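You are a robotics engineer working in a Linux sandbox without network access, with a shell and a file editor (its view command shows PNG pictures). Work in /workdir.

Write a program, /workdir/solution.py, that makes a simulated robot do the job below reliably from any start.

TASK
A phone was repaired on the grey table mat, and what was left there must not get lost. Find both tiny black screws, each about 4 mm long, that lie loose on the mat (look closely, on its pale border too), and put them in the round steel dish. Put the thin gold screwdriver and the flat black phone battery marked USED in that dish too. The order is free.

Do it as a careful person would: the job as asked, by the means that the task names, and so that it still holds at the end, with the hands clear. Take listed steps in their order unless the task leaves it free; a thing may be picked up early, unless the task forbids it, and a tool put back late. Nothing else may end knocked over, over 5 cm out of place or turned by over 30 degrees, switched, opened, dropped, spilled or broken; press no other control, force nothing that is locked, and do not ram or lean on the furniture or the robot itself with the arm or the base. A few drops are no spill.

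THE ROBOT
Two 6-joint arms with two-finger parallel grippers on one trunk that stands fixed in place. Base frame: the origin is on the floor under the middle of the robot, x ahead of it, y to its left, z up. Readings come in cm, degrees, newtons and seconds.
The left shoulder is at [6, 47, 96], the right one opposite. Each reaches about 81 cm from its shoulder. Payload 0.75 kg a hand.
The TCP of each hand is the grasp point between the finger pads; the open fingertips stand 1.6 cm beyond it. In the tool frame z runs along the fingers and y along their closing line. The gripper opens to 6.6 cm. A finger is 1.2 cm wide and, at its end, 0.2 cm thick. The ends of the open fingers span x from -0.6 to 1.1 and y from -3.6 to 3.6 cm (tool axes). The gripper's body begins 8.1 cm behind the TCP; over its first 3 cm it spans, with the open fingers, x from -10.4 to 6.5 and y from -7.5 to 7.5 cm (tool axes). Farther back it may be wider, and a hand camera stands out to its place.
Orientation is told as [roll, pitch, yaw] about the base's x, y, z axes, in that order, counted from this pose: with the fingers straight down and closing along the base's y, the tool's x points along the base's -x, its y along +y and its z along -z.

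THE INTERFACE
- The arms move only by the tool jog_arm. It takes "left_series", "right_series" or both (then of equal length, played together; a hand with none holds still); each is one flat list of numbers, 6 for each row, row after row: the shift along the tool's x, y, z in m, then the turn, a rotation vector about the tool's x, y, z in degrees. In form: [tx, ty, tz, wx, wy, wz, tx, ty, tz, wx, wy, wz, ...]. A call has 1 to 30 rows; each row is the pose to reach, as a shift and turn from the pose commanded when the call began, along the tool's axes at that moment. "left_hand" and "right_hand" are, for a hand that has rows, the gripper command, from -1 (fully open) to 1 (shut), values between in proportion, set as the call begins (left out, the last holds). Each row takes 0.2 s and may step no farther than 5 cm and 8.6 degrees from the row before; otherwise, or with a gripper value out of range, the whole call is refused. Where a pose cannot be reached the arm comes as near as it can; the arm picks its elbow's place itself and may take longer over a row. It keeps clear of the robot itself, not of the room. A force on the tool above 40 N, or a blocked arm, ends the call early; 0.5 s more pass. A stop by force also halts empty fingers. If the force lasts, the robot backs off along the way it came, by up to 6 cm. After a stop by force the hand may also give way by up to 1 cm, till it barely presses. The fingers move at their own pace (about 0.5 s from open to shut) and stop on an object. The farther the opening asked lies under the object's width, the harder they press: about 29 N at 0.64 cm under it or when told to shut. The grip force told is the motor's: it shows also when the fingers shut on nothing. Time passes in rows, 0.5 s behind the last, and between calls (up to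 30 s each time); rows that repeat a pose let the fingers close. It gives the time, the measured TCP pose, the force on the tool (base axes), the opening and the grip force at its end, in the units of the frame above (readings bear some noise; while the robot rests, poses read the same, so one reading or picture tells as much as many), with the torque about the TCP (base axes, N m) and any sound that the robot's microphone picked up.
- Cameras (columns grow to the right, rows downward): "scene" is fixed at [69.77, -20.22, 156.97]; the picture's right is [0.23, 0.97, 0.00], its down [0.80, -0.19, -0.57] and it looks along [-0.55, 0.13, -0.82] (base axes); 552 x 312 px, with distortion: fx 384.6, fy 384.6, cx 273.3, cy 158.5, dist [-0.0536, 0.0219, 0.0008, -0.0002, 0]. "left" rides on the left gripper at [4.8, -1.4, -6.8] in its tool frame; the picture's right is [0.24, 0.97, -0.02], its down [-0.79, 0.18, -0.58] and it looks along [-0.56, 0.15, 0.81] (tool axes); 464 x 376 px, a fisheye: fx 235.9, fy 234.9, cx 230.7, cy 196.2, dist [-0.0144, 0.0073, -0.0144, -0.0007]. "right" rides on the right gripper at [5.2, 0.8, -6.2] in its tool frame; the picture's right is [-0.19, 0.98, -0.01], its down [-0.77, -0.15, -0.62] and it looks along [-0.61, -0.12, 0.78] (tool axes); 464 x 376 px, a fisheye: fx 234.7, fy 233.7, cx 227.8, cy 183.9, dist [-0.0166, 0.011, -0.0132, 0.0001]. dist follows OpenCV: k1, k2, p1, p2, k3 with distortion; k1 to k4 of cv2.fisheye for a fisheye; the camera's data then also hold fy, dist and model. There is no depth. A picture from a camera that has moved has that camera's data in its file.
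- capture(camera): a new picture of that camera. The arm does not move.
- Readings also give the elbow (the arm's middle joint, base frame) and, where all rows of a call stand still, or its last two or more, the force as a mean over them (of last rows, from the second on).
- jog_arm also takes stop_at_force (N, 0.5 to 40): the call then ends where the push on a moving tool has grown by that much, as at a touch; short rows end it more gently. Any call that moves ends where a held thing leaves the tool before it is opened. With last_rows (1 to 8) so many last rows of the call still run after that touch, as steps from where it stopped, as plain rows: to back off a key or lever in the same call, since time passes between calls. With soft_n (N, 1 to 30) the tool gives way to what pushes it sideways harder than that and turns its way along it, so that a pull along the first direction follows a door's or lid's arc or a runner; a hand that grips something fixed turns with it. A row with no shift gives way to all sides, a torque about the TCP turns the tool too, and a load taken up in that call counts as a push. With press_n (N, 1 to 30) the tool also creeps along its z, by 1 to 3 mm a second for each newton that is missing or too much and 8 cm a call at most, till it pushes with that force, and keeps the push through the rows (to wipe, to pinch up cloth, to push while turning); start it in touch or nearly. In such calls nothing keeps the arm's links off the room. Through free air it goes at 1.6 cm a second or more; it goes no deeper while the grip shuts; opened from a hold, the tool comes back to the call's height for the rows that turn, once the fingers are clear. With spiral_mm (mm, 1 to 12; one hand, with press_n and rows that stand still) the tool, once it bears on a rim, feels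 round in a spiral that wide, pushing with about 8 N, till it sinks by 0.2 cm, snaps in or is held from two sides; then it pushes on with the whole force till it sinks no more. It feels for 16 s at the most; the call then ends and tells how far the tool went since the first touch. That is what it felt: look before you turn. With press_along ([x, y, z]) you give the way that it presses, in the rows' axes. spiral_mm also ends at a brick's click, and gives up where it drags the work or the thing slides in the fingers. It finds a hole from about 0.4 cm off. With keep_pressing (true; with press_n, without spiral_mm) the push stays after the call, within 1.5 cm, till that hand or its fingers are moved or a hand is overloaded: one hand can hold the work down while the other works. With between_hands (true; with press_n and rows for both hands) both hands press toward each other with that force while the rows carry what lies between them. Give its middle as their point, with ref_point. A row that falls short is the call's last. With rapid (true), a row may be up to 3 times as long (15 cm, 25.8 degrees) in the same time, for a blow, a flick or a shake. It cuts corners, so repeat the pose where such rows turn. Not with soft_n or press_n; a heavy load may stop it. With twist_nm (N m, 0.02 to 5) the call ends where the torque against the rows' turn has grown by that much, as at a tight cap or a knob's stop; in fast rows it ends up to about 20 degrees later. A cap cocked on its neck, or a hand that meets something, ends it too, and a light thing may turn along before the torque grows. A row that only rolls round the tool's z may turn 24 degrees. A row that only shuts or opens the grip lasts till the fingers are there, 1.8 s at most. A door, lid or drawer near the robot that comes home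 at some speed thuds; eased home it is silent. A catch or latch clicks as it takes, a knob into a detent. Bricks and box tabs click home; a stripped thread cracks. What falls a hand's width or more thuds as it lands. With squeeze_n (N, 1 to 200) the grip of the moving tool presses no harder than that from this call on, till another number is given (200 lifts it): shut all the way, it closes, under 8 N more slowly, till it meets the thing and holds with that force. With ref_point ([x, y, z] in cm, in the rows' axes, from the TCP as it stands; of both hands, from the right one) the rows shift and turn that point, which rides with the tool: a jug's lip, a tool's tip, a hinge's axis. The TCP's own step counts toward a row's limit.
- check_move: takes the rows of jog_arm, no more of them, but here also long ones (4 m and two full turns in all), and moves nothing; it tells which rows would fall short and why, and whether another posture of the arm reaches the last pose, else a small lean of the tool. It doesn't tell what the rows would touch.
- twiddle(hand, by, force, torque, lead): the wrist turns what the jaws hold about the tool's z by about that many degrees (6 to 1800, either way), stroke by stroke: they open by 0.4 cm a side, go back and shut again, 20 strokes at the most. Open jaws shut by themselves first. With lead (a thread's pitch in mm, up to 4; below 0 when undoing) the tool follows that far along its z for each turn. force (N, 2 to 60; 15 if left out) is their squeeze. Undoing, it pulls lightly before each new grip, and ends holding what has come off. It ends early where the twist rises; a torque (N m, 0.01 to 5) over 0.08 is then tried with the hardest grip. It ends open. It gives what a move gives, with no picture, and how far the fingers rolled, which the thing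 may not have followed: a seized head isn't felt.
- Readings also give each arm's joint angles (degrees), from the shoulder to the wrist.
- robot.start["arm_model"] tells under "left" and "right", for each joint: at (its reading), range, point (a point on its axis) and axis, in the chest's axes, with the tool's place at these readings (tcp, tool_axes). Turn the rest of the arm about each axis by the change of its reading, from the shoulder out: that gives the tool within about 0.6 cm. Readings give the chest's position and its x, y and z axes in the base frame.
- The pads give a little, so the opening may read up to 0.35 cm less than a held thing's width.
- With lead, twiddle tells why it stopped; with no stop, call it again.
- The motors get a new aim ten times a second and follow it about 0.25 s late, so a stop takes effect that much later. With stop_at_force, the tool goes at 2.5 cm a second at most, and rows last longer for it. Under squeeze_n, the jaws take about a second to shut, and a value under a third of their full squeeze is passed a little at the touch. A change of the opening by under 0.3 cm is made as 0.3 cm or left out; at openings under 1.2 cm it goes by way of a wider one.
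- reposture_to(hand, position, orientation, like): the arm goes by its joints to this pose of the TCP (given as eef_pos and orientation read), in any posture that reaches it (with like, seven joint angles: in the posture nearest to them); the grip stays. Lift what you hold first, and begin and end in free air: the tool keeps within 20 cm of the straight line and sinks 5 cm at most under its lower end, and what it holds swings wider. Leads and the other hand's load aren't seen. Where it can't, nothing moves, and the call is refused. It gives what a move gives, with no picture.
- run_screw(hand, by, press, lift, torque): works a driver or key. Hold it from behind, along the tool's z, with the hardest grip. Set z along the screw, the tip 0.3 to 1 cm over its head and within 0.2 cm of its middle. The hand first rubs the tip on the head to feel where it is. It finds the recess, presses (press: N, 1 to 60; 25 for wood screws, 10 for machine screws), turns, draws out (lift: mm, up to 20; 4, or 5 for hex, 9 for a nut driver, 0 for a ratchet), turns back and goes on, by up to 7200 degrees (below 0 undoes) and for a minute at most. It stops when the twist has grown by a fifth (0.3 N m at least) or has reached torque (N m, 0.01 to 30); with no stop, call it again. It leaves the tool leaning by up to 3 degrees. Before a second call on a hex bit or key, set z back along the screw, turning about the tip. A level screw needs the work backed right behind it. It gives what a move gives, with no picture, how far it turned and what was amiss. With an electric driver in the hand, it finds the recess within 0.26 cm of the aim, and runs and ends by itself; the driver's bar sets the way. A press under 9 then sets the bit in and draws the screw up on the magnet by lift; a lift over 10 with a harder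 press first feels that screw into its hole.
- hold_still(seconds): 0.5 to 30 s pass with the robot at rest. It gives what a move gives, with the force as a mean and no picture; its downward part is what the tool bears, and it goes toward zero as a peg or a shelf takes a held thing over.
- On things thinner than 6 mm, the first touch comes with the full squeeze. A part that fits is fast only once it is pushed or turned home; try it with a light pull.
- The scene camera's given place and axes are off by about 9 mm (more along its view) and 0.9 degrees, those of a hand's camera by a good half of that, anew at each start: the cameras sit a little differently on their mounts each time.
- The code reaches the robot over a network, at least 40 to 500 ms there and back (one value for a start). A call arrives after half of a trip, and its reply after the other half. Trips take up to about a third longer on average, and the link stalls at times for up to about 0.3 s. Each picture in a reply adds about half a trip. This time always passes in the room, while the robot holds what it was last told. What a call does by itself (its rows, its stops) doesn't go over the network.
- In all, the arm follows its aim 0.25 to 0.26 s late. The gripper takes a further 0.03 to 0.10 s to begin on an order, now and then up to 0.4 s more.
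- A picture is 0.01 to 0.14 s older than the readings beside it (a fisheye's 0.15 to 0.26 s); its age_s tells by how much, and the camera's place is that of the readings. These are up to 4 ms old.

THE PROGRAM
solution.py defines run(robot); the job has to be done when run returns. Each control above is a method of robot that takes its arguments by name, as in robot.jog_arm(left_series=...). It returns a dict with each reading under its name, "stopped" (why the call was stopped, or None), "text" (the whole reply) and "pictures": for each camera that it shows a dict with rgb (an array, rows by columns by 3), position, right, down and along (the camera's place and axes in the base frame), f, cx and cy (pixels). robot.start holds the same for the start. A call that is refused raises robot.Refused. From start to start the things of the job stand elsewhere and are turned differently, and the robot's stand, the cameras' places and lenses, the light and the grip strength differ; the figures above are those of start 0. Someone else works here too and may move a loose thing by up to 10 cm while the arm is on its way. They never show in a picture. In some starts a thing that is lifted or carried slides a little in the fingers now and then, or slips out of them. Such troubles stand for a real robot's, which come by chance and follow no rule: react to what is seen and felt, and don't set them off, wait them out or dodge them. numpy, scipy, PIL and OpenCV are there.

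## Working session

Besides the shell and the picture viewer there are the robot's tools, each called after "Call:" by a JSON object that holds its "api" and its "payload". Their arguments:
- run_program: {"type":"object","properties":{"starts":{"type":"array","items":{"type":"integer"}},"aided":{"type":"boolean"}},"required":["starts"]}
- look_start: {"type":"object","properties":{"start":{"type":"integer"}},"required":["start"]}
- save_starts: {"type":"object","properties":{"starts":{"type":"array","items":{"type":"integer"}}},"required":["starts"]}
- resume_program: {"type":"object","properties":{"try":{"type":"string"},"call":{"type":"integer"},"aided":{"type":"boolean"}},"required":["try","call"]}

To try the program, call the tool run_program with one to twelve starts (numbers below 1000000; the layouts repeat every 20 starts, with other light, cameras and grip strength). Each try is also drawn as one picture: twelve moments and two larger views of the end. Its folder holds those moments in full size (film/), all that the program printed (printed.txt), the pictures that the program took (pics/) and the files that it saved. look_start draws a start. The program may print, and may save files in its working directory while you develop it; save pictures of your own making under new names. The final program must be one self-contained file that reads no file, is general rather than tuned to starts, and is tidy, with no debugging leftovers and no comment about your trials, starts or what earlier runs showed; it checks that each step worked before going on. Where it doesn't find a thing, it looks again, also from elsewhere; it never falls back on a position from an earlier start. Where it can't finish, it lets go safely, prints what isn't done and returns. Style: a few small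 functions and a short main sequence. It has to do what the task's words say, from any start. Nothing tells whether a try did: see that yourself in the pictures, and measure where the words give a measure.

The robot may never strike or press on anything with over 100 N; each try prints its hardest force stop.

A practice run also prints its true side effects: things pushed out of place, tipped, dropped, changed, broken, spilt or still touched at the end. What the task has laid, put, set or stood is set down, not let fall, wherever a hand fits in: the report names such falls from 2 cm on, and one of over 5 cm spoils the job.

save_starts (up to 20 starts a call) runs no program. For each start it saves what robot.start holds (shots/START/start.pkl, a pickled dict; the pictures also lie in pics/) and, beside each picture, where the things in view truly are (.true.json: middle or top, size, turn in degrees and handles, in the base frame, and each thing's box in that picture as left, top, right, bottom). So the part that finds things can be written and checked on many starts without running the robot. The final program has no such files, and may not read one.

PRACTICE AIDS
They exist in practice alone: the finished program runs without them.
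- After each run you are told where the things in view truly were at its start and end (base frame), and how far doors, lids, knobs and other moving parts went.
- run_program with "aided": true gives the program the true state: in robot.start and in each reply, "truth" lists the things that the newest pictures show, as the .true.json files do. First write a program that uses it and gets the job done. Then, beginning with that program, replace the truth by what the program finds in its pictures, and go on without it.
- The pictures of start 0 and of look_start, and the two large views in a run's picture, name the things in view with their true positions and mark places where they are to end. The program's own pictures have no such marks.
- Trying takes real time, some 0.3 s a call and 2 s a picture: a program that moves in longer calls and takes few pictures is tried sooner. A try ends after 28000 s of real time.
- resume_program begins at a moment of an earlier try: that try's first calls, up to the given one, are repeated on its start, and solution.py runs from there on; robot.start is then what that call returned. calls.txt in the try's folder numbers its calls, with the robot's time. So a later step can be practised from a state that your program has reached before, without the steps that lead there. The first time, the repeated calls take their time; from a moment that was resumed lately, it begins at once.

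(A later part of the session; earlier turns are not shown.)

```bash
cd /workdir && cat src/c_hand.py src/d_things.py
```

```text
# ---------------------------------------------------------------- arms

JOINTS = [0, 1, 3, 4, 5, 6]       # the third of the seven readings is no joint
LAG = np.array([[-0.16, -1.5, -0.45, -0.15, -0.2, -0.2],    # by how much a joint trails its command, turning back
                [0.16, 0.4, 0.45, 0.15, 0.2, 0.2]])         # and turning forward
PLAY = np.array([0.1, 0.5, 0.6, 0.25, 0.25, 0.5])           # a joint is not turned back for less than this
LEAST_ELBOW = 26.0
WRIST = np.array([0, 0, -21.6])                             # in the fingertips' frame
ERROR_SIZES = np.array([1.2] * 3 + [2.5] * 3 + [0.5, 0.8, 0.8, 1.5, 1.5, 2.0] + [0.4] * 3 + [0.5] * 3)
ERROR_DRIFT = np.array([0.0] * 12 + [0.03] * 3 + [0.06] * 3)


class Trouble(Exception):
    """A step did not work."""


class NoWay(Trouble):
    """No arm can take a pose that would do."""


def solve(forward, target, joints):
    """Joint angles near the given ones for which forward gives the target pose, or None."""
    for _ in range(40):
        back = inv(forward(joints))
        error = twist(back @ target)
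        if np.abs(error).max() < 1e-3:
            return (joints + 180) % 360 - 180
        effect = np.array([twist(back @ forward(joints + step)) / 0.01 for step in 0.01 * np.eye(6)]).T
        step = np.linalg.lstsq(effect, error, rcond=None)[0]
        joints = joints + step * min(1, 15 / np.abs(step[:5]).max())
    return None


class Hand:
    """An arm with its gripper and camera. Each picture of the mat teaches it the errors of its readings."""

    def __init__(self, robot, side):
        self.robot, self.side, self.mat = robot, side, np.eye(4)
        model, chest = robot.start["arm_model"][side], np.array(robot.start["chest position"])
        self.home, self.limits, self.axes = (np.array(model[key])[JOINTS] for key in ("at", "range", "axis"))
        self.pivots = np.array(model["point"])[JOINTS] + chest
        self.home_pose = pose(model["tcp"] + chest, Rotation.from_matrix(np.transpose(model["tool_axes"])).as_matrix())
        self.mount = inv(self.home_pose) @ View(robot.start["pictures"][side]).told
        self.errors, self.doubt = np.zeros(18), np.diag(ERROR_SIZES ** 2)    # of the base, the joints and the camera
        self.fingers = inv(self.mount) @ TIPS                                # the fingertips in the camera's frame
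        self.aim, self.lag = self.home.copy(), LAG.copy()                    # the joints as last commanded
        self.heading = np.zeros(6, int)
        self.placed, self.fingers_found, self.holding = 0, False, None
        self.read(robot.start)

    def forward(self, joints):
        """The TCP in the base frame, as the robot would read it."""
        result = np.eye(4)
        for axis, pivot, angle in zip(self.axes, self.pivots, np.radians(joints - self.home)):
            rotation = cv2.Rodrigues(axis * angle)[0]
            result = result @ pose(pivot - rotation @ pivot, rotation)
        return result @ self.home_pose

    def camera(self, joints, errors):
        return nudge(errors[:6]) @ inv(self.mat) @ self.forward(joints + errors[6:12]) @ self.mount @ nudge(errors[12:])

    def tips(self, joints=None):
        """The true pose of the fingertips over the mat."""
        return self.camera(self.joints if joints is None else joints, self.errors) @ self.fingers

    def shoulder(self):
        return moved(inv(self.mat), self.pivots[1])

    def joints_for(self, tips, slack=0.0):
        """Joint angles that bring the fingertips to this pose, or None if it is out of reach."""
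        if norm(moved(tips, WRIST) - self.shoulder()) > 60:
            return None
        joints = solve(self.tips, tips, self.joints)
        if joints is None or joints[2] < LEAST_ELBOW - 3 * slack:
            return None
        return joints if np.all((joints > self.limits[:, 0] + 6 - 3 * slack) & (joints < self.limits[:, 1] - 6 + 3 * slack)) else None

    def read(self, reply):
        def reading(name):
            return np.array(reply[f"{self.side}_{name}"], float)
        told = pose(reading("eef_pos")) @ turn("xyz", reading("orientation")) @ DOWN
        self.joints = solve(self.forward, told, reading("joint angles")[JOINTS])
        self.opening, self.push = float(reading("opening")), reading("ft_force")[2]

    def look(self):
        """A new picture, with the camera's true pose."""
        view = View(self.robot.capture(camera=self.side)["pictures"][self.side])
        self.joints = solve(self.forward, view.told @ inv(self.mount), self.joints)
        view.pose = self.camera(self.joints, self.errors)
        self.fingers_found = self.fingers_found or self.find_fingers(view)
        rows, columns = np.indices(view.grey.shape)
        hulls = moved(self.tips(), finger_hulls(self.opening))
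        view.clear[view.cover([hull[i:i + 8] for hull in hulls for i in range(0, len(hull) - 4, 4)], 4)] = 0
        view.clear[np.hypot(columns - view.lens["cx"], rows - view.lens["cy"]) > 0.92 * view.lens["f"]] = 0
        firsts = self.errors + np.random.default_rng(0).normal(0, 0.6 * ERROR_SIZES, (0 if self.placed else 12, 18))
        fit = max((fit_edges(view, lambda x: moved(inv(self.camera(self.joints, x)), PRINT), self.errors,
                             self.doubt + np.diag(ERROR_DRIFT ** 2), first=first) for first in [self.errors, *firsts]),
                  key=lambda fit: fit.matched.sum())
        view.matched = fit.matched.sum()
        if view.matched > (30 if self.placed else 140):
            self.errors, self.doubt, self.placed = fit.values, fit.covariance, self.placed + 1
        view.pose = self.camera(self.joints, self.errors)
        return view

    def find_fingers(self, view):
        """Measure where the fingers stand before the camera. Tells whether their outline was found."""
        bare, outline = View(view.lens), finger_edges(self.opening)
        told, sizes = inv(self.mount) @ TIPS, np.array([0.5] * 3 + [0.35] * 3)
        fit = max((fit_edges(bare, lambda x: moved(nudge(x) @ told, outline), np.zeros(6), np.diag(sizes ** 2),
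                             first=first) for first in np.random.default_rng(0).normal(0, 0.7 * sizes, (10, 6))),
                  key=lambda fit: fit.matched.sum())
        ends = [fit.matched[(outline[:, 0, 2] == 0) & (outline[:, 0, 1] * side > 0)].sum() for side in (1, -1)]
        if fit.matched.sum() < 60 or min(ends) < 5:
            return False
        self.fingers = nudge(fit.values) @ told
        return True

    def command(self, path, **options):
        """Command these joint angles, one set for each row."""
        back = inv(self.forward(self.aim))
        rows = np.array([twist(back @ self.forward(joints)) for joints in path]) / [100, 100, 100, 1, 1, 1]
        reply = self.robot.jog_arm(**{f"{self.side}_series": rows.ravel().tolist()}, **options)
        self.read(reply)
        self.aim = path[-1]
        if reply["stopped"] or "out of reach" in reply["text"]:
            self.aim = self.joints
            raise Trouble(f"the {self.side} arm stopped: {reply['stopped'] or 'out of reach'}")

    def turn_joints(self, goal, pace=3.5):
        """One smooth move. Each joint's command runs ahead by as much as that joint has lately trailed."""
        way = goal - self.joints
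        self.heading = np.where(np.abs(way) > PLAY, way > 0, self.heading)
        poses = [self.forward(self.joints + share * way) for share in np.linspace(0, 1, 9)]
        steps = np.array([twist(inv(a) @ b) for a, b in zip(poses, poses[1:])]).reshape(8, 2, 3)
        count = int(4 * np.pi * (norm(steps, axis=2) / [pace, 2 * pace]).max()) + 1
        shares = (1 - np.cos(np.linspace(0, np.pi, count + 1))) / 2
        path = self.joints + self.lag[self.heading, range(6)] + np.outer([*shares[1:], 1], way)
        for first in range(0, len(path), 22):
            self.command(path[first:first + 22])
        self.lag[self.heading, range(6)] += 0.5 * (goal - self.joints)

    def goal(self, tips):
        joints = self.joints_for(tips, slack=1.5)
        if joints is None:
            raise NoWay(f"the {self.side} arm cannot reach there")
        return joints

    def go(self, tips, within=0.6, pace=3.5):
        """Bring the fingertips to a pose, correcting until they are that close."""
        for _ in range(4):
            self.turn_joints(self.goal(tips), pace)
            if norm((self.tips() - tips)[:3, 3]) < within:
                return

    def descend(self, tips, height):
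        """Go straight down in short steps to a height over a pose, and give that pose as it was aimed at.

        Small errors are left to the wrist, so that the large joints need not turn back against their friction.
        """
        off = np.clip(moved(tips, WRIST) - moved(self.tips(), WRIST), -0.4, 0.4)
        swing = nudge(np.degrees([0, 0, 0, off[1], -off[0], 0]) / norm(WRIST))
        tips = pose(tips[:3, 3], (swing @ tips)[:3, :3])
        for step in (7.0, 4.5, 2.2, 0.8, 0.0):
            if self.tips()[2, 3] > tips[2, 3] + height + step + 0.4:
                self.turn_joints(self.goal(raised(tips, height + step)), pace=1.5)
        return tips

    def touch(self, tips, margin):
        """Go down until the hand rests lightly on something, which is due within this margin of the pose."""
        tips = self.descend(tips, margin)
        lag, free = self.lag[self.heading, range(6)], self.push
        for height in np.arange(margin - 0.12, -margin - 0.5, -0.12):
            self.command([self.goal(raised(tips, height)) + lag])
            short = self.tips()[2, 3] - tips[2, 3] - height
            if short > 0.35 or (short > 0.08 and self.push > free + 3.5):
                return self.command([self.goal(raised(tips, height + short - 0.05)) + lag])
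        raise Trouble("the hand touched nothing")

    def rise(self, height):
        """Go straight up until the fingertips are this high over the mat."""
        tips = self.tips()
        for part in (1.0, 4.0, np.inf):
            if self.tips()[2, 3] < height - 0.4:
                self.go(raised(tips, min(part, height - tips[2, 3])), pace=1.5)

    def grip(self, opening, **options):
        self.command([self.aim] * 2, **{f"{self.side}_hand": 1 - 2 * opening / FULL_OPENING}, **options)

    def park(self, swing=0):
        """Draw the hand back to its shoulder, high over the table."""
        target = pose(self.pivots[1]) @ turn("z", swing) @ pose([28, 0, 13]) @ DOWN
        goal = solve(self.forward, target, self.home)
        self.turn_joints(goal)
        self.read(self.robot.reposture_to(hand=self.side, position=target[:3, 3].tolist(), orientation=[0, 0, swing],
                                          like=np.insert(goal, 2, 0).tolist()))
        self.aim, self.lag = goal, LAG.copy()


# ---------------------------------------------------------------- finding things

def flat_edges(corners, step=0.25):
    return edges([[x, y, 0] for x, y in corners], step)


LABEL = np.vstack([    # the battery's black field, its white heading and its bar code
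    flat_edges([(-3.3, -2.75), (2, -2.75), (2, 2.75), (-3.3, 2.75), (-3.3, -2.75)]),
    flat_edges([(2.1, 2.75), (3.3, 2.75), (3.3, -2.75), (2.1, -2.75)]),
    flat_edges([(-2.9, -0.5), (-2.9, 2.5), (-1.8, 2.5), (-1.8, -0.5), (-2.9, -0.5)])])
HANDLE = np.vstack([    # the screwdriver's gold handle and its cap
    flat_edges([(3.35, -0.15), (2.05, -0.4), (-3.85, -0.4), (-3.85, 0.4), (2.05, 0.4), (3.35, 0.15)], 0.15),
    flat_edges([(-4.6, 0.38), (-4.6, -0.38), (-5.45, -0.38), (-5.45, 0.38), (-4.6, 0.38)], 0.08)])
PROFILE = np.array([[0.845, 0.27], [0.95, 0.92], [1, 1]])    # the dish's floor, lip and rim, by its radius and height


def dish_outline(place):
    return np.vstack([oval(0, 0, 1, 1, z, 0.08) * [radius, radius, 1]
                      for radius, z in PROFILE * place[2:]]) + [*place[:2], 0]


Kind = namedtuple("Kind", "name height outline trials spread half hold opening", defaults=[None] * 6)
DISH = Kind("dish", 4.2, dish_outline, np.arange(6.2, 8.9, 0.15), (0.2, 0.3))
BATTERY = Kind("battery", 0.35, lambda place: moved(lying(place, place[3]), LABEL), range(0, 360, 5), (3, 0.05),
               half=(3.3, 2.75), hold=0.0, opening=FULL_OPENING)
DRIVER = Kind("screwdriver", 0.45, lambda place: moved(lying(place, place[3]), HANDLE), range(0, 360, 3), (2, 0.05),
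              half=(5.45, 0.4), hold=-1.0, opening=2.4)
SCREW = Kind("screw", 0.1, half=(0.15, 0.15), hold=0.0, opening=1.6)
FINE = Grid(-np.add(MAT, 1), np.add(MAT, 1), 0.07)


def sight(kind, views, place):
    """The exact place of a thing, if the views show it at about this place; else None."""
    if kind is SCREW:
        return sight_screw(views, place)
    doubt, seen, shown = np.diag([0.3, 0.3, *kind.spread]) ** 2, False, False
    for view in views:
        view = view.golden() if kind is DRIVER else view
        place, doubt, matched = fit_edges(view, lambda x: moved(inv(view.pose), kind.outline(x)), place,
                                          doubt + np.diag([0.1, 0.1, 0, 0]) ** 2, sided=kind is not DISH)
        seen, shown = seen | matched, shown | (sample(view.clear, view.pixels(kind.outline(place)))[:, 0] > 0)
    note("sight", kind.name, len(views), place.round(2), seen.mean().round(2), shown.mean().round(2))
    return place if seen.mean() > max(0.36 * shown.mean(), 0.17) else None


def locate(kind, views, ground=0.0):
    """The place (x, y, yaw or radius, height) of the dish, battery or screwdriver anywhere on the mat, or None."""
    grid, order = Grid(-np.add(MAT, 3), np.add(MAT, 3), 0.2), 2 if kind is DISH else 1
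    outlines = np.array([kind.outline([0, 0, trial, ground + kind.height]) for trial in kind.trials])
    heights, maps = outlines[0, :, 0, 2].round(2), []
    for z in np.unique(heights):
        fields = [edge_field(view.golden() if kind is DRIVER else view, grid, z, order) for view in views]
        maps.append(list(match_outlines(np.mean(fields, axis=0), grid, outlines[:, heights == z], order)))
    maps = np.mean(maps, axis=0) * (beyond(grid.xy, MAT) < 0)
    best = maps.max(axis=(1, 2)).argmax()
    score, xy = grid.peak(maps[best])
    note("locate", kind.name, len(views), xy.round(1), round(score, 2))
    return sight(kind, views, np.r_[xy, kind.trials[best], ground + kind.height]) if score > 0.36 else None


def specks(view, grid, ground, dish=None):
    """Weighted maps of a view: how much each cell stands out, how busy it is, and the weight itself."""
    if dish is not None:
        view = copy(view)
        view.clear = view.clear * ~view.cover([dish_outline(dish)[:, 0]], 1)
    flat = view.from_above(blurred(view.rgb.mean(axis=2), 0.5), grid, ground + SCREW.height)
    seen, flat = cv2.erode(np.uint8(np.isfinite(flat)), np.ones((19, 19))), np.nan_to_num(flat)
    plain = cv2.medianBlur(np.uint8(flat + 0.5), 15)
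    contrast = blurred(((flat - plain) / (plain + 20.0)) ** 2, 1.5)
    slope = 3 * norm(slopes(blurred(np.log(flat + 20), 1.5)), axis=2)
    slope[(np.abs(beyond(grid.xy, PANEL, 2.3)) < 0.4) | (beyond(grid.xy, MAT, 1.5) > -0.4)] = 0
    distance = norm(grid.points(ground) - view.pose[:3, 3], axis=2)
    return np.array([contrast, np.maximum(contrast, slope ** 2), seen]) * seen * (15 / distance) ** 4 * (distance < 26)


def speck_scores(maps):
    """How many times more each cell stands out than anything in a ring round it. Only lone specks score high."""
    contrast, busy = np.sqrt(maps[:2] / (maps[2] + 0.1)).astype(np.float32)
    ring = np.uint8(np.abs(np.hypot(*np.mgrid[-12:13, -12:13]) - 10.5) < 2)
    around = cv2.dilate(busy, ring)
    return contrast / (0.005 + around + 15 * around ** 2) * cv2.erode(np.uint8(maps[2] > 0), ring)


def sight_screw(views, place):
    """Where a screw is expected, it only has to be the strongest speck near by."""
    grid = Grid(place[:2] - 2.5, place[:2] + 2.5, FINE.cell)
    contrast, _, weight = sum(specks(view, grid, place[3] - SCREW.height) for view in views)
    contrast = np.sqrt(contrast / (weight + 0.1))
    peak, xy = grid.peak(contrast * (norm(grid.xy - place[:2], axis=2) < 0.8))
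    off = norm(grid.xy - xy, axis=2)
    note("speck", len(views), round(peak, 3), round(peak / (0.005 + contrast[(off > 0.55) & (off < 0.9)].max()), 2), xy.round(2))
    if peak < 1.25 * (0.005 + contrast[(off > 0.55) & (off < 0.9)].max()):
        return None
    return np.r_[np.average(grid.xy[off < 0.35], axis=0, weights=contrast[off < 0.35] ** 4), place[2:]]
```

```bash
cd /workdir && cat src/e_plan.py src/f_job.py my/debug.py my/lg.py my/replay.py my/tr.py
```

```text
# ---------------------------------------------------------------- choosing poses

HIGH, TRAVEL = 17.0, 7.0      # heights of the fingertips for an overview, and for moving over the things
LEANS = range(0, 41, 4)
PLINTH_FRONT, PLINTH_TOP = 19.0, 87.0    # the robot's own base plate with a margin, in the base frame
BODY = np.array([*product((-3.5, 3), (-7.5, -4, 0, 4, 7.5), [-9.7]), *product((-11.5, -7), (-2.5, 2.5), [-9.7]),
                 *product((3.5, 6.8), (-3.5, 0, 3.5), [-7.0])])    # gripper and cameras, in the fingertips' frame


def hand_points(opening):
    return np.vstack([*finger_hulls(opening), BODY])


def bearing(hand, xy):
    away = xy[:2] - hand.shoulder()[:2]
    return np.degrees(np.arctan2(away[1], away[0]))


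def pointing(hand, point, yaw, lean):
    """The fingertips at a point, with the wrist leant toward the shoulder to reach farther."""
    outward = bearing(hand, point)
    return lying([*point[:2], outward], point[2]) @ nudge([0, 0, 0, 0, -lean, 0]) @ lying([0, 0, yaw - outward]) @ DOWN


def roll(hand, xy, yaw):
    """How far the wrist must roll from its middle for this yaw."""
    return abs((yaw - bearing(hand, xy) + 180) % 360 - 180)


def above(tips, height=TRAVEL):
    return raised(tips, max(height - tips[2, 3], 0))


def reachable(hand, tips):
    if hand.joints_for(above(tips)) is None or hand.joints_for(tips) is None:
        return False
    points = moved(hand.mat @ tips, hand_points(FULL_OPENING))
    return np.all((points[:, 0] > PLINTH_FRONT) | (points[:, 2] > PLINTH_TOP))


def cheapest(options, purpose):
    """Of (cost, hand, pose of the fingertips), the hand and pose of the cheapest that can be reached."""
    for _, hand, tips in sorted(options, key=lambda option: option[0]):
        if reachable(hand, tips):
            return hand, tips
    raise NoWay(f"no way to {purpose}")


def dish_gap(dish, points, inside):
    """The least room between the dish's wall and points that come straight down inside or outside it."""
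    (radii, heights), off = (PROFILE * dish[2:]).T, norm(points[:, :2] - dish[:2], axis=1)
    sideways = np.interp(points[:, 2], heights[:2], radii[:2]) - off if inside else off - dish[2]
    return np.maximum(sideways, points[:, 2] - dish[3]).min()


def viewpoints(hands, point, distance, twisted=0):
    """Ways to look at a point from a distance, with the wrist rolled by about the given angle."""
    for rank, hand in enumerate(hands):
        for lean, extra in product(LEANS, (0, -30, 30, -60, 60)):
            tips = pointing(hand, point, bearing(hand, point) + twisted + extra, lean) @ pose([0, 0, -distance])
            yield lean + abs(extra) / 3 + 25 * rank, hand, above(tips)


def grasps(hands, kind, place, dish):
    """Ways to take a thing, clear of the dish, if possible upright and with a hand that also reaches the dish."""
    point, shape = moved(lying(place), [kind.hold, 0, 0]), hand_points(kind.opening)
    for hand, yaw in product(hands, place[2] + np.arange(0, 360, 15 if kind is SCREW else 180)):
        stretch = max(norm(dish[:2] - hand.shoulder()[:2]) - 57, 0)
        for pitch in (0, -5, 5, -10, 10, -16, 16, -24, 24):
            tips = lying([*point[:2], yaw]) @ nudge([0, 0, 0, 0, pitch, 0]) @ DOWN
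            room = dish_gap(dish, moved(tips, shape), inside=False)
            if room > 0.1:
                yield 3 * abs(pitch) + stretch + roll(hand, point, yaw) / 15 - 15 * min(room, 1.2), hand, tips


def placings(hand, kind, dish, contents):
    """Ways to set a held thing down in the dish: clear of the wall and of the screws, which go toward the side."""
    held = np.array([[kind.hold + x * kind.half[0], y * kind.half[1], 0] for x, y in product(np.linspace(-1, 1, 7), repeat=2)])
    held = moved(hand.holding, held - [kind.hold, 0, 0])
    shape = np.vstack([held, hand_points(kind.opening)])
    screws = np.array([place[:2] for other, place in contents if other is SCREW] + [dish[:2] + 99])
    floor = PROFILE[0, 1] * dish[3] + BATTERY.height * (kind is DRIVER and any(other is BATTERY for other, _ in contents))
    offsets = (2.4, 3.0, 3.6, 4.2) if kind is SCREW else (0, 0.5, 1.0, 1.6)
    for lean, yaw in product(LEANS[:9], bearing(hand, dish) + np.arange(-150, 151, 30)):
        middle = pointing(hand, np.r_[dish[:2], floor], yaw, lean)
        middle[:3, 3] += np.r_[dish[:2] - moved(middle, held)[:, :2].mean(axis=0), floor - moved(middle, shape)[:, 2].min()]
        fall = moved(middle, held)[:, 2].mean() - floor
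        for off, angle in product(offsets, np.radians(range(0, 360, 30))):
            tips = pose([off * np.cos(angle), off * np.sin(angle), 0]) @ middle
            points = moved(tips, shape)
            low = points[(np.arange(len(points)) < len(held)) | (points[:, 2] < floor + 0.6), None, :2]
            wall, apart = dish_gap(dish, points, inside=True), norm(low - screws, axis=2).min()
            aside = min(apart, 8) - 2 * off if kind is SCREW else off
            if wall > 0 and fall < 1.6:
                yield lean / 2 + 5 * fall + roll(hand, dish, yaw) / 30 + aside - 20 * min(wall, 1) - 12 * min(apart, 1.1), hand, tips


# ---------------------------------------------------------------- the job

class Bench:
    """Both hands, of which one at a time works over the mat, and what is known of the things on it."""

    def __init__(self, robot):
        self.robot, self.hands = robot, [Hand(robot, side) for side in ("right", "left")]
        self.places, self.contents = {}, []
        self.sweeps = 0

    @property
    def hand(self):
        return self.hands[0]

    def set_up(self):
        """Find the mat, and take a first look at the things on it."""
        for swing in (None, 0, 35, -35):
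            for hand in self.hands * (swing is not None):
                hand.park(swing)
            mat = find_mat([View(self.robot.capture(camera=name)["pictures"][name]) for name in ("scene", "left", "right")])
            if mat is not None:
                break
        else:
            raise Trouble("the mat was not found")
        for hand in self.hands:
            hand.mat = mat
        views = [hand.look() for hand in self.hands]
        for kind in (DISH, BATTERY, DRIVER):
            for view in views:
                place = locate(kind, [view])
                if place is not None:
                    self.places[kind.name] = place
        for hand in self.hands:
            hand.park()

    def use(self, hand):
        """Make this hand the one at work. It learns its errors from high up before it comes near anything."""
        if hand is not self.hand:
            self.hand.rise(TRAVEL)
            self.hand.park()
            self.hands.reverse()
        spots = sorted(product((-9, 0, 9), (-16, -6, 6, 16), [0]), key=lambda spot: norm(spot - hand.shoulder()))
        for spot, twisted in zip(np.array(spots), (-50, 20, -20, 50) * 2):
            if hand.placed >= 4 and hand.fingers_found:
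                return
            hand.go(cheapest(viewpoints([hand], spot, HIGH, twisted), "see the mat")[1], within=2)
            hand.look()
        raise Trouble(f"the {hand.side} camera does not find the mat and the fingers")

    def look_at(self, xy, distance, twisted=0, ground=0.0):
        hand, tips = cheapest(viewpoints(self.hands, np.r_[xy[:2], ground], distance, twisted), "see that spot")
        self.use(hand)
        hand.go(tips, within=1.2)
        return hand.look()

    def inspect(self, kind, xy, ground=0.0):
        """The place of the dish, battery or screwdriver by two pictures of this spot, or None."""
        return locate(kind, [self.look_at(xy, 13, twisted) for twisted in (-45, 15)], ground)

    def find(self, kind):
        """Look for the dish, battery or screwdriver where it was last seen, then from all over the mat."""
        last = self.places.get(kind.name, np.zeros(2))[:2]
        for spot in [last] + sorted(product((-10, 6), (-20, -7, 7, 20)), key=lambda spot: norm(spot - last)):
            with suppress(NoWay):
                place = locate(kind, [self.look_at(np.array(spot), HIGH, -20)])
                place = None if place is None else self.inspect(kind, place)
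                if place is not None:
                    self.places[kind.name] = place
                    return place
        raise Trouble(f"the {kind.name} was not found")

    def find_screw(self):
        """Sweep the mat from close by, outward from the other parts, until a lone speck shows from several sides."""
        dish, self.sweeps = self.places["dish"], self.sweeps + 1
        origin = self.places.pop("screw", self.places.get("battery", dish))[:2]
        stations = [origin, *np.array(list(product(np.arange(-15.5, 19, 5.5), np.arange(-25, 26, 8.3))))]
        evidence, open_ground = np.zeros((3, *FINE.shape)), beyond(FINE.xy, MAT, 1.5) < -0.4
        while stations:
            with suppress(NoWay):
                evidence += specks(self.look_at(stations.pop(0), TRAVEL, (30, -40, -15)[self.sweeps % 3]), FINE, 0, dish)
                score, xy = FINE.peak(speck_scores(evidence) * open_ground)
                note("sweep", len(stations), round(score, 2), xy.round(1))
                if score > 1.1:
                    open_ground &= norm(FINE.xy - xy, axis=2) > 0.6
                    views = [self.look_at(xy, TRAVEL, twisted) for twisted in (-50, 20)]
                    place = sight(SCREW, views, np.r_[xy, 0, SCREW.height])
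                    if place is not None:
                        self.places["screw"] = place
                        return place
            stations.sort(key=lambda spot: norm(spot - origin) + norm(spot - self.hand.tips()[:2, 3]) / 2)
        raise Trouble("no screw was found")

    def pick(self, kind, place):
        hand, tips = cheapest(grasps(self.hands, kind, place, self.places["dish"]), f"take the {kind.name}")
        holding, views = inv(tips) @ lying(place), []
        self.use(hand)
        hand.go(above(tips))
        hand.grip(max(kind.opening, 3.3))
        for height in (5.0, 2.5):
            hand.descend(lying(place) @ inv(holding), height)
            views.append(hand.look())
            seen = sight(kind, views if kind is SCREW else views[-1:], place)
            if seen is None and (kind is not SCREW or len(views) > 1):
                raise Trouble(f"the {kind.name} is not where it was seen")
            place = place if seen is None else seen
        hand.grip(kind.opening)
        hand.touch(lying(place) @ inv(holding), 0.45)
        note("AIM", kind.name, twist(inv(lying(place) @ inv(holding)) @ hand.tips()).round(2))
        if kind is SCREW:
            hand.grip(0.3)
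            hand.grip(0, squeeze_n=SQUEEZE)
        else:
            hand.grip(0)
        hand.holding = holding
        hand.rise(1.0)
        note("HELD", kind.name, hand.opening)
        peek(hand, "held")
        if abs(hand.opening - 2 * kind.half[1]) > 0.26:
            raise Trouble(f"the {kind.name} is not in the hand")

    def put(self, kind):
        hand, dish = self.hand, self.places["dish"]
        tips = cheapest(placings(hand, kind, dish, self.contents), f"set the {kind.name} down")[1]
        hand.rise(dish[3] + 1.5)
        hand.go(raised(tips, dish[3] + 0.5), pace=2)
        sight(DISH, [hand.look()], dish)
        hand.touch(tips, 0.6)
        note("DOWN", kind.name, twist(inv(tips) @ hand.tips()).round(2), hand.opening)
        thing, hand.holding = hand.tips() @ hand.holding, None
        place = np.r_[thing[:2, 3], np.degrees(np.arctan2(thing[1, 0], thing[0, 0])), thing[2, 3] + kind.height]
        hand.grip(kind.opening, squeeze_n=200)
        views = []
        for height in (5.0, 8.0):
            hand.rise(height)
            views.append(hand.look())
        seen = sight(kind, views, place)
        note("PLACED", kind.name, place.round(2), seen)
        self.contents.append((kind, place))


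def run(robot):
    bench = Bench(robot)
    bench.set_up()
    bench.find(DISH)
    for kind in (SCREW, SCREW, BATTERY, DRIVER):
        for _ in range(3):
            try:
                bench.pick(kind, bench.find_screw() if kind is SCREW else bench.find(kind))
                bench.put(kind)
                break
            except Trouble as trouble:
                print(trouble)
                note("TROUBLE", trouble)
                peek(bench.hand, "trouble")
                bench.hand.grip(kind.opening, squeeze_n=200)
                bench.hand.rise(TRAVEL)
    for twisted in (-60, 0, 60):
        bench.look_at(bench.places["dish"], TRAVEL, twisted)
    bench.hand.park()


# ======== dev only
import pickle, traceback
SQUEEZE = 6
LOG, LINES = [], []
CLOCK = [0, 0]
def note(*a):
    LINES.append(' '.join(str(x) for x in a)); LOG.append(dict(what='note', a=[str(x) if isinstance(x, Exception) else x for x in a]))
def peek(hand, tag):
    note('PEEK', tag); hand.look(); LOG[-1]['tag'] = tag
_look, _command, _run = Hand.look, Hand.command, run
def look(self):
    before = self.tips(); v = _look(self); n = sum(l['what'] == 'view' for l in LOG)
    LINES.append(f'  view{n} call{CLOCK[0]} {self.side} m{v.matched} corr {(self.tips() - before)[:3, 3].round(2)} ff {self.fingers_found}')
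    LOG.append(dict(what='view', lens=v.lens, pose=v.pose, clear=np.packbits(v.clear > 0), tips=self.tips(), opening=self.opening, side=self.side, tag='', call=CLOCK[0], truth=CLOCK[1]))
    return v
def command(self, path, **o):
    try: _command(self, path, **o)
    finally:
        t = self.tips()
        LINES.append(f'    call{CLOCK[0]} {self.side[0]} n{len(path)} {t[:3, 3].round(2)} tilt {np.degrees(np.arccos(min(1, -t[2, 2]))):.0f} lag {(self.aim - self.joints).round(2)} el {self.joints[2]:.0f} fz {self.push} op {self.opening} {o or ""}')
Hand.look, Hand.command = look, command
class Spy:
    def __init__(s, r): s.r = r
    def __getattr__(s, k):
        f = getattr(s.r, k)
        if k in ('start', 'Refused'): return f
        def call(**a):
            CLOCK[0] += 1; out = f(**a); CLOCK[1] = out.get('truth')
            if out.get('stopped') or 'sound' in out['text'].lower() or 'heard' in out['text'].lower(): LINES.append('TEXT ' + out['text'])
            return out
        return call
def run(robot):
    np.set_printoptions(suppress=True, linewidth=200)
    try: _run(Spy(robot))
    except Exception: print(traceback.format_exc()[-900:])
    finally:
        open('trace.txt', 'w').write('\n'.join(LINES)); pickle.dump(LOG, open('log.pkl', 'wb'))
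from replay import *
def getlog(run):
    import os
    L=pickle.load(open(glob.glob(f'/workdir/runs/{run}/log.pkl')[-1],'rb')); V=[]
    for l in L:
        if l['what']=='view':
            v=View(l['lens']); v.pose=l['pose']; v.clear=np.unpackbits(l['clear'])[:v.grey.size].reshape(v.grey.shape).astype(np.float32)
            v.tips,v.tag,v.opening,v.side,v.truth,v.call=l['tips'],l['tag'],l['opening'],l['side'],l['truth'],l['call']; v.n=len(V); V.append(v)
    return L,V
def crop(v,point=None,half=40,size=240,text='',gain=True):
    c=v.pixels(v.tips[:3,3] if point is None else np.array(point,float)); k=size/2/half
    im=cv2.warpAffine(v.rgb,np.array([[k,0,size/2-c[0]*k],[0,k,size/2-c[1]*k]]),(size,size),flags=cv2.INTER_CUBIC)
    if gain: im=255*(np.clip(im,0,255)/max(np.percentile(im,99.5),1))**.7
    im=np.ascontiguousarray(im,np.float32)
    for a,b in ((0,1),(0,-1),(1,0),(-1,0)): cv2.line(im,(size//2+a*size//2,size//2+b*size//2),(size//2+a*(size//2-10),size//2+b*(size//2-10)),(255,0,0))
    cv2.putText(im,f'{v.n} {v.tag} {text}',(2,12),0,.45,(255,255,0)); return im
if __name__=='__main__':
    import sys
    L,V=getlog(sys.argv[1])
    save('a.png',tile([cv2.putText(V[int(i)].rgb.copy(),i,(2,14),0,.5,(255,255,0)) for i in sys.argv[2:]],3))
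import glob,pickle,tr,time
exec(''.join(open(f).read() for f in sorted(glob.glob('/workdir/src/*.py'))))
NOTES=[]
def note(*a): NOTES.append(a)
np.set_printoptions(suppress=True,linewidth=200)
class Fake:
    def __init__(s,start): s.start=start
    def capture(s,camera): return {'pictures':{camera:s.pic}}
def survey_views(s,verbose=False):
    st=tr.start(s); c,R=tr.matframe(tr.truth(s)); rb=Fake(st)
    L=pickle.load(open(f'/workdir/runs/005_start{s}/log.pkl','rb')); H={}; V=[]
    for l in L:
        k=l['side']
        if k not in H:
            h=H[k]=Hand(rb,k); h.mat=pose(c,R); rb.pic=st['pictures'][k]; v=h.look(); ok=h.find_fingers(v); v.tag='start'; V.append(v)
            if verbose: print(k,ok,v.matched,end=': ')
        h=H[k]; h.read(l['r']); rb.pic=l['pic']; before=h.tips(); v=h.look(); v.tag=l['tag']; V.append(v)
        if verbose: print(v.matched,'%.2f'%norm(twist(inv(before)@h.tips())[:3]),end=', ')
    S={tuple(t['centre']) for l in L for t in l['truth'] if t['name']=='tiny screw'}
    return V,(np.array(list(S)).reshape(-1,3)-c)@R
SS=[1,2,3,4,5,6,7,8,9,12,13,16]
def load():
    D=pickle.load(open('/workdir/my/views.pkl','rb')); out={}
    for s,(V,S) in D.items():
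        W=[]
        for d in V:
            v=View(d['lens']); v.pose=d['pose']; v.clear=d['clear'].astype(np.float32); v.tag=d['tag']; W.append(v)
        out[s]=(W,S)
    return out
def save(name,im): cv2.imwrite('/workdir/my/'+name,np.clip(np.nan_to_num(im),0,255).astype(np.uint8)[...,::-1] if im.ndim==3 else np.clip(np.nan_to_num(im),0,255).astype(np.uint8))
def tile(T,n):
    T=list(T)+[T[0]*0]*(-len(T)%n); return np.vstack([np.hstack(T[i:i+n]) for i in range(0,len(T),n)])
if __name__=='__main__':
    D={}
    for s in SS:
        V,S=survey_views(s,True); print()
        D[s]=([dict(lens=v.lens,pose=v.pose,clear=v.clear>0,tag=v.tag) for v in V],S)
    pickle.dump(D,open('views.pkl','wb'))
    T=[];U=[];W=[]
    for s,(V,S) in load().items():
        th=tr.truth(s); c,R=tr.matframe(th)
        for n,half,z,out in (('used phone battery',5,.35,T),('precision screwdriver',7,.45,U),('steel parts dish',10,4.2,W)):
            p=(np.array(th[n]['centre'])-c)@R; g=Grid(p[:2]-half,p[:2]+half-1e-6,half/60)
            ims=[v.from_above(v.rgb,g,z) for v in V]
            out.append(min(zip(ims,V),key=lambda a:np.isnan(a[0]).mean()*60+norm(a[1].pose[:3,3]-p))[0])
    save('a.png',tile(T+U+W,12))
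import json,pickle,numpy as np
def truth(s):
    th={}
    for c in ['scene','left','right']:
        for t in json.load(open(f'/workdir/shots/{s}/pics/000_{c}.true.json'))['things']:
            th[t['name']]=t
    return th
def start(s): return pickle.load(open(f'/workdir/shots/{s}/start.pkl','rb'))
def matframe(th):
    m=th['table mat']; a=np.radians(m['yaw']+90)
    return np.array(m['centre'])+[0,0,.1], np.array([[np.cos(a),-np.sin(a),0],[np.sin(a),np.cos(a),0],[0,0,1]])
```

```bash
cd /workdir && for s in 3 16 18 14 8; do echo == $s; grep -E "AIM|HELD|DOWN|PLACED|TROUBLE" runs/008_start$s/trace.txt | cut -c1-130; done; ls runs/008_start3
```

```text
== 3
AIM screw [ 0.01 -0.01  0.   -0.5   0.18  0.03]
HELD screw 0.34
DOWN screw [-0.    0.01 -0.29 -0.26 -0.37  0.09] 0.34
PLACED screw [ -4.71 -12.71  -2.24   1.48] [ -4.68484464 -12.84233465  -2.23881477   1.48469259]
AIM screw [-0.06 -0.02  0.06  0.06 -0.22  0.08]
HELD screw 0.29
DOWN screw [-0.03  0.01 -0.29 -0.48 -0.62 -0.02] 0.29
PLACED screw [ -5.73 -10.85  27.87   1.48] [ -5.67801531 -10.86226942  27.86616909   1.47673699]
AIM battery [ 0.03  0.02  0.09  0.1  -0.73 -0.39]
HELD battery 5.4
DOWN battery [-0.    0.01 -0.08 -0.17  0.42  0.19] 5.4
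PLACED battery [-1.61 -9.08 27.61  1.82] [-1.64600582 -9.16146879 27.51267272  1.65637698]
TROUBLE the screwdriver is not where it was seen
TROUBLE the screwdriver is not where it was seen
TROUBLE the screwdriver is not where it was seen
== 16
AIM screw [-0.   -0.03  0.03 -0.18  0.01  0.02]
HELD screw 0.2
DOWN screw [-0.1  -0.02 -0.34 -0.03  0.22  0.01] 0.22
PLACED screw [-14.16  -2.37  55.6    1.63] [-14.30684126  -2.22331453  55.60280415   1.62517275]
AIM screw [-0.13 -0.07  0.03 -0.12  0.42  0.16]
HELD screw 0.19
DOWN screw [ 0.17  0.04 -0.36  0.06  0.55  0.06] 0.22
PLACED screw [ -11.75   -1.27 -124.44    1.64] [ -11.89918381   -1.21505097 -124.44247329    1.64165084]
AIM battery [-0.05 -0.02  0.02 -0.15  0.01 -0.07]
HELD battery 5.38
TROUBLE the left arm stopped: stopped in row 5 (left hand): the held thing left the tool; the commanded pose is now the measured o
AIM battery [ 0.02  0.1   0.03 -0.02 -0.02  0.15]
HELD battery 5.38
TROUBLE the left arm stopped: stopped in row 5 (left hand): the held thing left the tool; the commanded pose is now the measured o
AIM battery [ 0.    0.07  0.05  0.03  0.01 -0.05]
HELD battery 5.38
DOWN battery [-0.06  0.16 -0.59 -0.59 -0.23 -0.25] 5.38
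PLACED battery [-11.49  -3.7  -34.13   2.13] [-11.53823857  -3.69821561 -34.65668399   1.9393776 ]
AIM screwdriver [-0.02 -0.06  0.   -0.57 -0.41  0.02]
HELD screwdriver 0.7
DOWN screwdriver [-0.08 -0.07 -0.56  0.11  0.04  0.21] 0.7
PLACED screwdriver [-11.56  -3.87 175.4    2.55] [-11.83576619  -3.64114829 173.88288211   2.53239372]
== 18
AIM screw [ 0.06 -0.03 -0.04  0.09 -0.3  -0.12]
HELD screw 0.17
DOWN screw [ 0.11  0.   -0.2  -0.    0.15  0.19] 0.17
PLACED screw [-4.24 -8.73  3.    1.33] [-4.34014012 -8.67280857  3.0014697   1.33316718]
AIM screw [ 0.06 -0.04  0.06 -0.2  -0.68  0.12]
HELD screw 0.31
DOWN screw [ 0.11 -0.01 -0.16 -0.11  0.48 -0.06] 0.31
PLACED screw [-1.11 -9.94 18.25  1.29] [ -1.29331851 -10.04993981  18.25079759   1.2940687 ]
AIM battery [-0.06 -0.   -0.07  0.57  0.55 -0.19]
HELD battery 5.37
TROUBLE the right arm stopped: stopped in row 3 (right hand): the held thing left the tool; the commanded pose is now the measured
AIM battery [ 0.02 -0.02  0.02  0.31  0.02 -0.45]
HELD battery 5.37
DOWN battery [-0.04  0.06 -0.26 -0.88  0.33  0.08] 5.37
PLACED battery [-1.06 -6.28 48.11  1.65] [-1.10636715 -6.30524747 48.33862977  1.61258747]
AIM screwdriver [ 0.04  0.03  0.07 -0.87 -0.32  0.09]
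HELD screwdriver 0.71
DOWN screwdriver [ 0.02 -0.    0.27 -1.17 -0.74 -0.07] 0.71
PLACED screwdriver [  -1.47   -6.91 -112.16    2.85] [  -1.96291396   -6.43277596 -111.49533758    2.80450623]
== 14
AIM screw [-0.09 -0.03 -0.05  0.07  0.07 -0.07]
HELD screw 0.21
DOWN screw [ 0.02 -0.01 -0.33 -0.47  0.01  0.18] 0.22
PLACED screw [-12.8   -6.75 -23.88   1.56] [-12.84263527  -6.81079423 -23.87845315   1.56155145]
AIM screw [-0.11 -0.13  0.    0.17 -0.44  0.02]
HELD screw 0.2
DOWN screw [-0.03  0.04 -0.34 -0.44  0.2  -0.06] 0.21
PLACED screw [-14.35  -5.13 -53.64   1.58] [-14.33490512  -5.22349249 -53.64074191   1.57912428]
TROUBLE the battery is not where it was seen
AIM battery [-0.14  0.09  0.01 -0.56 -0.45  0.17]
HELD battery 5.38
DOWN battery [-0.09 -0.06  0.29 -0.2  -0.5   0.2 ] 5.38
PLACED battery [ -10.12   -2.75 -128.9     1.91] [ -10.24609756   -2.90256285 -128.60532928    1.73259309]
TROUBLE no way to take the screwdriver
TROUBLE no way to take the screwdriver
TROUBLE no way to take the screwdriver
== 8
AIM screw [-0.03  0.    0.06 -0.23  0.27 -0.04]
HELD screw 0.2
DOWN screw [ 0.01  0.04 -0.27 -0.01 -0.29  0.15] 0.22
PLACED screw [ -4.45  -3.95 115.73   1.36] [ -4.39664659  -4.02310422 115.72501146   1.3583151 ]
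AIM screw [ 0.01  0.09  0.09  0.1  -0.26 -0.28]
HELD screw 0.22
DOWN screw [-0.02  0.11 -0.26 -0.28  0.1  -0.02] 0.22
PLACED screw [-6.09 -9.65 -9.38  1.39] [-6.05389127 -9.65081184 -9.37511773  1.38553351]
AIM battery [ 0.01 -0.05  0.08 -0.19  0.45  0.09]
HELD battery 5.38
DOWN battery [-0.09  0.02 -0.23  0.02  0.21  0.14] 5.38
TROUBLE the right arm cannot reach there
TROUBLE the right arm stopped: stopped in row 9 (right hand): the force on the tool passed its limit at 40 N (the readings are fro
TROUBLE the right arm stopped: stopped in row 10 (right hand): the force on the tool passed its limit at 40 N (the readings are fr
TROUBLE the screwdriver is not where it was seen
AIM screwdriver [ 0.01  0.    0.04  0.26 -0.17 -0.17]
HELD screwdriver 0.7
TROUBLE the left arm stopped: stopped in row 5 (left hand): the held thing left the tool; the commanded pose is now the measured o
AIM screwdriver [-0.12 -0.04  0.05  0.12 -0.14 -0.1 ]
HELD screwdriver 0.7
DOWN screwdriver [-0.18  0.03 -0.58  0.56 -0.08  0.09] 0.7
TROUBLE the left arm cannot reach there
calls.txt
film
film.png
log.pkl
pics
printed.txt
solution.py
trace.txt
```

View /workdir/runs/008_start16/film.png

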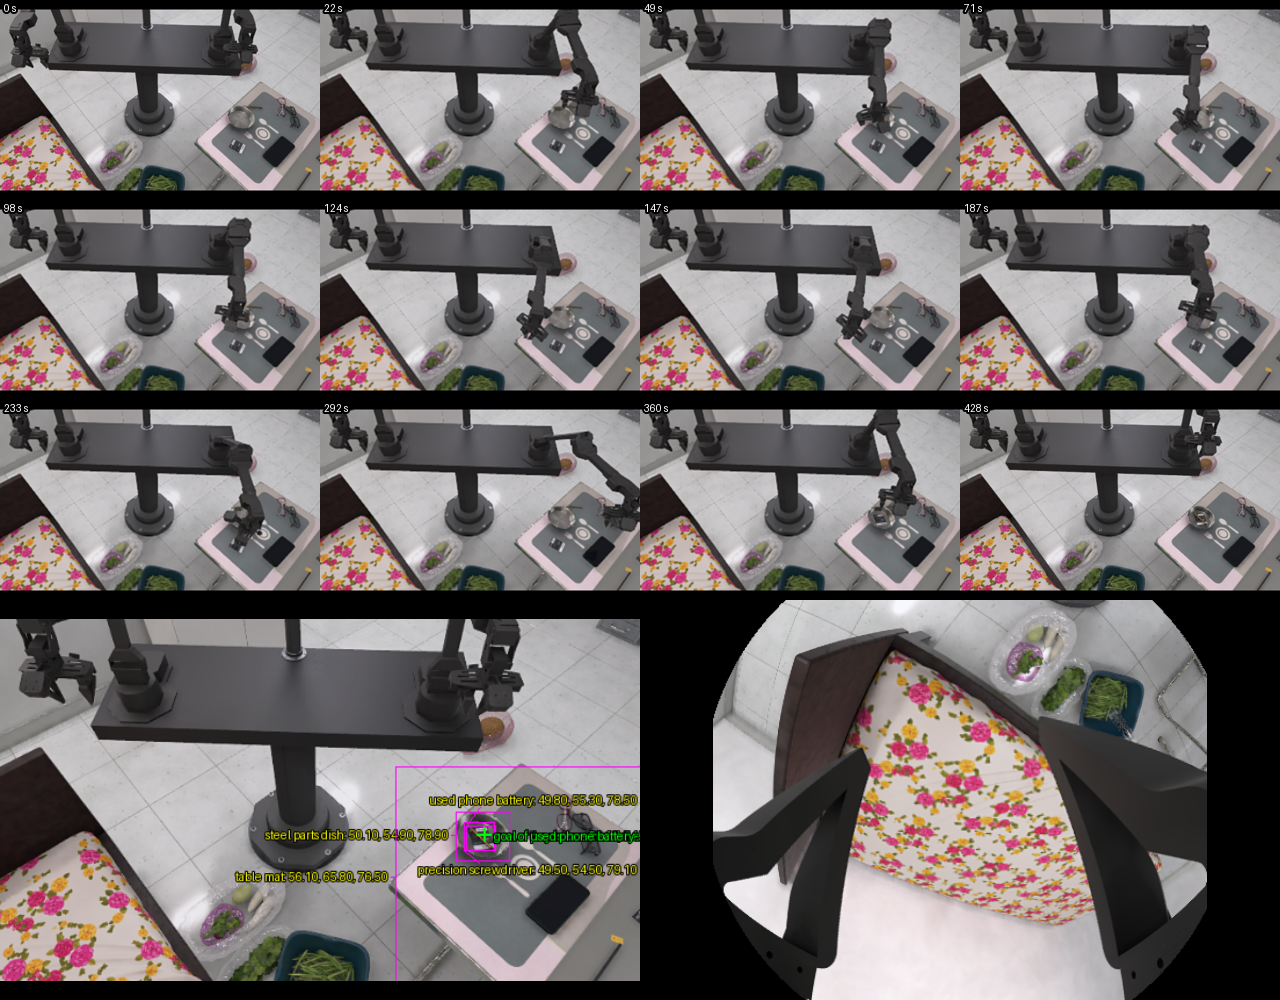

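```bash
cd /workdir && grep -n -B14 -A6 "TROUBLE" runs/008_start16/trace.txt | cut -c1-330 | head -60
```

```text
234-left_elbow: [34.7, 48.79, 106.5]
235-right_eef_pos: [33.9, -47.07, 108.82]
236-right_orientation: [-0.2, 0.4, -0.1]
237-right_ft_force: [-4.9, 0.1, -4.7]
238-right_wrist_torque: [-0.04, -0.44, -0.02]
239-right_opening: 6.6
240-right_finger_force: 0.0
241-right_joint angles: [0.0, -14.7, 0.0, 100.4, -0.2, 94.8, 0.0]
242-right_elbow: [4.1, -47.0, 126.5]
243-left joints allow a turn about the tool's z of: [50.0, -300.0]
244-chest position: [0.03, -0.0, 96.0]
245-chest axes: [[1.0, 0.0, 0.0], [0.0, 1.0, 0.0], [0.0, 0.0, 1.0]]
246-stopped in row 5 (left hand): the held thing left the tool; the commanded pose is now the measured one
247-    call178 l n5 [ -3.8  -16.21   4.92] tilt 0 lag [0. 0. 0. 0. 0. 0.] el 38 fz -0.5 op 0.0 
248:TROUBLE the left arm stopped: stopped in row 5 (left hand): the held thing left the tool; the commanded pose is now the measured one
249-PEEK trouble
250-  view44 call179 left m41 corr [-0.05  0.02 -0.04] ff True
251-    call180 l n2 [ -3.79 -16.22   5.06] tilt 0 lag [-0.01  0.07  0.15 -0.06 -0.14  0.  ] el 38 fz 0.7 op 6.57 {'left_hand': -1.0, 'squeeze_n': 200}
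252-    call181 l n3 [ -3.61 -16.37   7.  ] tilt 1 lag [ 0.08 -1.65 -0.98 -0.01  0.75  0.1 ] el 37 fz -7.2 op 6.57 
253-    call182 l n3 [ -3.56 -16.42   7.39] tilt 1 lag [ 0.08  0.56 -0.36 -0.04  0.27  0.09] el 36 fz 2.5 op 6.57 
254-    call183 l n3 [ -3.44 -16.48   6.99] tilt 2 lag [ 0.1   0.83 -0.4   0.    0.25  0.07] el 36 fz 4.5 op 6.57 
--
314-left_elbow: [34.7, 49.21, 106.3]
315-right_eef_pos: [33.89, -47.07, 108.82]
316-right_orientation: [-0.2, 0.4, -0.1]
317-right_ft_force: [3.3, -1.1, 3.4]
318-right_wrist_torque: [-0.04, 0.28, 0.0]
319-right_opening: 6.6
320-right_finger_force: 0.1
321-right_joint angles: [0.0, -14.7, 0.0, 100.4, -0.2, 94.8, 0.0]
322-right_elbow: [4.1, -47.0, 126.5]
323-left joints allow a turn about the tool's z of: [220.0, -120.0]
324-chest position: [0.03, -0.0, 96.0]
325-chest axes: [[1.0, 0.0, 0.0], [0.0, 1.0, 0.0], [0.0, 0.0, 1.0]]
326-stopped in row 5 (left hand): the held thing left the tool; the commanded pose is now the measured one
327-    call223 l n5 [ -4.07 -15.87   5.18] tilt 0 lag [0. 0. 0. 0. 0. 0.] el 37 fz -1.0 op 0.0 
328:TROUBLE the left arm stopped: stopped in row 5 (left hand): the held thing left the tool; the commanded pose is now the measured one
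329-PEEK trouble
330-  view54 call224 left m129 corr [ 0.    0.01 -0.08] ff True
331-    call225 l n2 [ -4.04 -15.93   5.39] tilt 0 lag [-0.05 -0.15  0.79  0.08 -0.58 -0.05] el 36 fz -2.1 op 6.56 {'left_hand': -1.0, 'squeeze_n': 200}
332-    call226 l n3 [ -3.84 -16.08   6.85] tilt 0 lag [-0.06 -1.79 -0.34 -0.08  0.23 -0.23] el 34 fz -7.7 op 6.56 
333-    call227 l n18 [ -4.71 -15.34  17.37] tilt 5 lag [-0.   -1.57 -0.42  0.25  0.37 -0.27] el 33 fz -0.8 op 6.56 
334-  view55 call228 left m203 corr [-0.01  0.01 -0.04] ff True
```

```bash
cd /workdir && for s in 16 18 8; do echo == $s; grep -E "^    call|^HELD|^AIM|^TROUBLE" runs/008_start$s/trace.txt | grep -B7 "held thing left" | cut -c1-140; done
```

```text
== 16
AIM battery [-0.05 -0.02  0.02 -0.15  0.01 -0.07]
    call173 l n2 [ -3.59 -16.43  -0.04] tilt 0 lag [ 0.05 -0.42 -0.19 -0.09 -0.17 -0.03] el 40 fz 8.9 op 5.38 {'left_hand': 1.0}
    call174 l n3 [ -3.75 -16.3    0.39] tilt 0 lag [ 0.1  -2.93 -0.45 -0.1   0.31  0.19] el 40 fz -7.0 op 5.38 
    call175 l n2 [ -3.76 -16.3    0.74] tilt 0 lag [ 0.08 -2.6  -0.97 -0.08  0.39  0.18] el 40 fz -5.0 op 5.38 
HELD battery 5.38
    call177 l n3 [ -3.86 -16.2    1.43] tilt 0 lag [ 0.1  -2.83 -0.83 -0.03  0.43  0.19] el 40 fz -8.0 op 5.38 
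    call178 l n5 [ -3.8  -16.21   4.92] tilt 0 lag [0. 0. 0. 0. 0. 0.] el 38 fz -0.5 op 0.0 
TROUBLE the left arm stopped: stopped in row 5 (left hand): the held thing left the tool; the commanded pose is now the measured one
--
AIM battery [ 0.02  0.1   0.03 -0.02 -0.02  0.15]
    call218 l n2 [ -3.99 -15.95  -0.04] tilt 0 lag [-0.02  0.99 -0.67  0.02  0.29 -0.14] el 40 fz 8.5 op 5.38 {'left_hand': 1.0}
    call219 l n3 [ -4.17 -15.83   0.48] tilt 0 lag [-0.11 -1.66 -0.73  0.03  0.95 -0.17] el 41 fz -7.4 op 5.38 
    call220 l n2 [ -4.25 -15.74   0.74] tilt 1 lag [-0.1  -1.73 -0.64  0.01  0.29 -0.19] el 40 fz -7.0 op 5.38 
HELD battery 5.38
    call222 l n3 [ -4.42 -15.58   1.25] tilt 1 lag [-0.09 -1.86 -1.   -0.03  0.61 -0.21] el 40 fz -8.6 op 5.38 
    call223 l n5 [ -4.07 -15.87   5.18] tilt 0 lag [0. 0. 0. 0. 0. 0.] el 37 fz -1.0 op 0.0 
TROUBLE the left arm stopped: stopped in row 5 (left hand): the held thing left the tool; the commanded pose is now the measured one
== 18
    call149 r n1 [-10.41 -22.78   0.07] tilt 1 lag [-0.17  0.06 -0.02  0.06 -0.54 -0.12] el 110 fz 11.5 op 6.6 
    call150 r n1 [-10.41 -22.78   0.07] tilt 1 lag [-0.17 -0.17 -0.05  0.07 -0.29 -0.13] el 110 fz 8.3 op 6.6 
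AIM battery [-0.06 -0.   -0.07  0.57  0.55 -0.19]
    call151 r n2 [-10.48 -22.84   0.05] tilt 1 lag [-0.22 -0.15 -0.16  0.18 -0.33 -0.26] el 111 fz 7.7 op 5.37 {'right_hand': 1.0}
    call152 r n2 [-10.43 -22.83   1.22] tilt 1 lag [-0.03 -2.2  -0.19  0.06  0.07  0.  ] el 110 fz -8.3 op 5.37 
HELD battery 5.37
    call154 r n3 [-10.61 -22.92   2.33] tilt 1 lag [0. 0. 0. 0. 0. 0.] el 111 fz -1.1 op 0.0 
TROUBLE the right arm stopped: stopped in row 3 (right hand): the held thing left the tool; the commanded pose is now the measured one
== 8
    call291 l n1 [-8.83  6.12 -0.04] tilt 0 lag [-0.03  0.23  0.55  0.76 -0.44 -0.28] el 97 fz 11.2 op 2.45 
AIM screwdriver [ 0.01  0.    0.04  0.26 -0.17 -0.17]
    call292 l n2 [-8.94  6.27 -0.05] tilt 0 lag [ 0.06  0.38  0.25  0.65 -0.5  -0.12] el 97 fz 10.3 op 0.7 {'left_hand': 1.0}
    call293 l n3 [-9.23  6.49  0.61] tilt 1 lag [-0.1  -2.05  0.27  0.87 -0.03 -0.47] el 97 fz -9.2 op 0.7 
HELD screwdriver 0.7
    call295 l n3 [-9.27  6.6   1.4 ] tilt 1 lag [-0.09 -2.02  0.14  0.86  0.59 -0.37] el 97 fz -7.7 op 0.74 
    call296 l n5 [-9.3   6.58  4.68] tilt 1 lag [0. 0. 0. 0. 0. 0.] el 96 fz 1.0 op 0.0 
TROUBLE the left arm stopped: stopped in row 5 (left hand): the held thing left the tool; the commanded pose is now the measured one
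```

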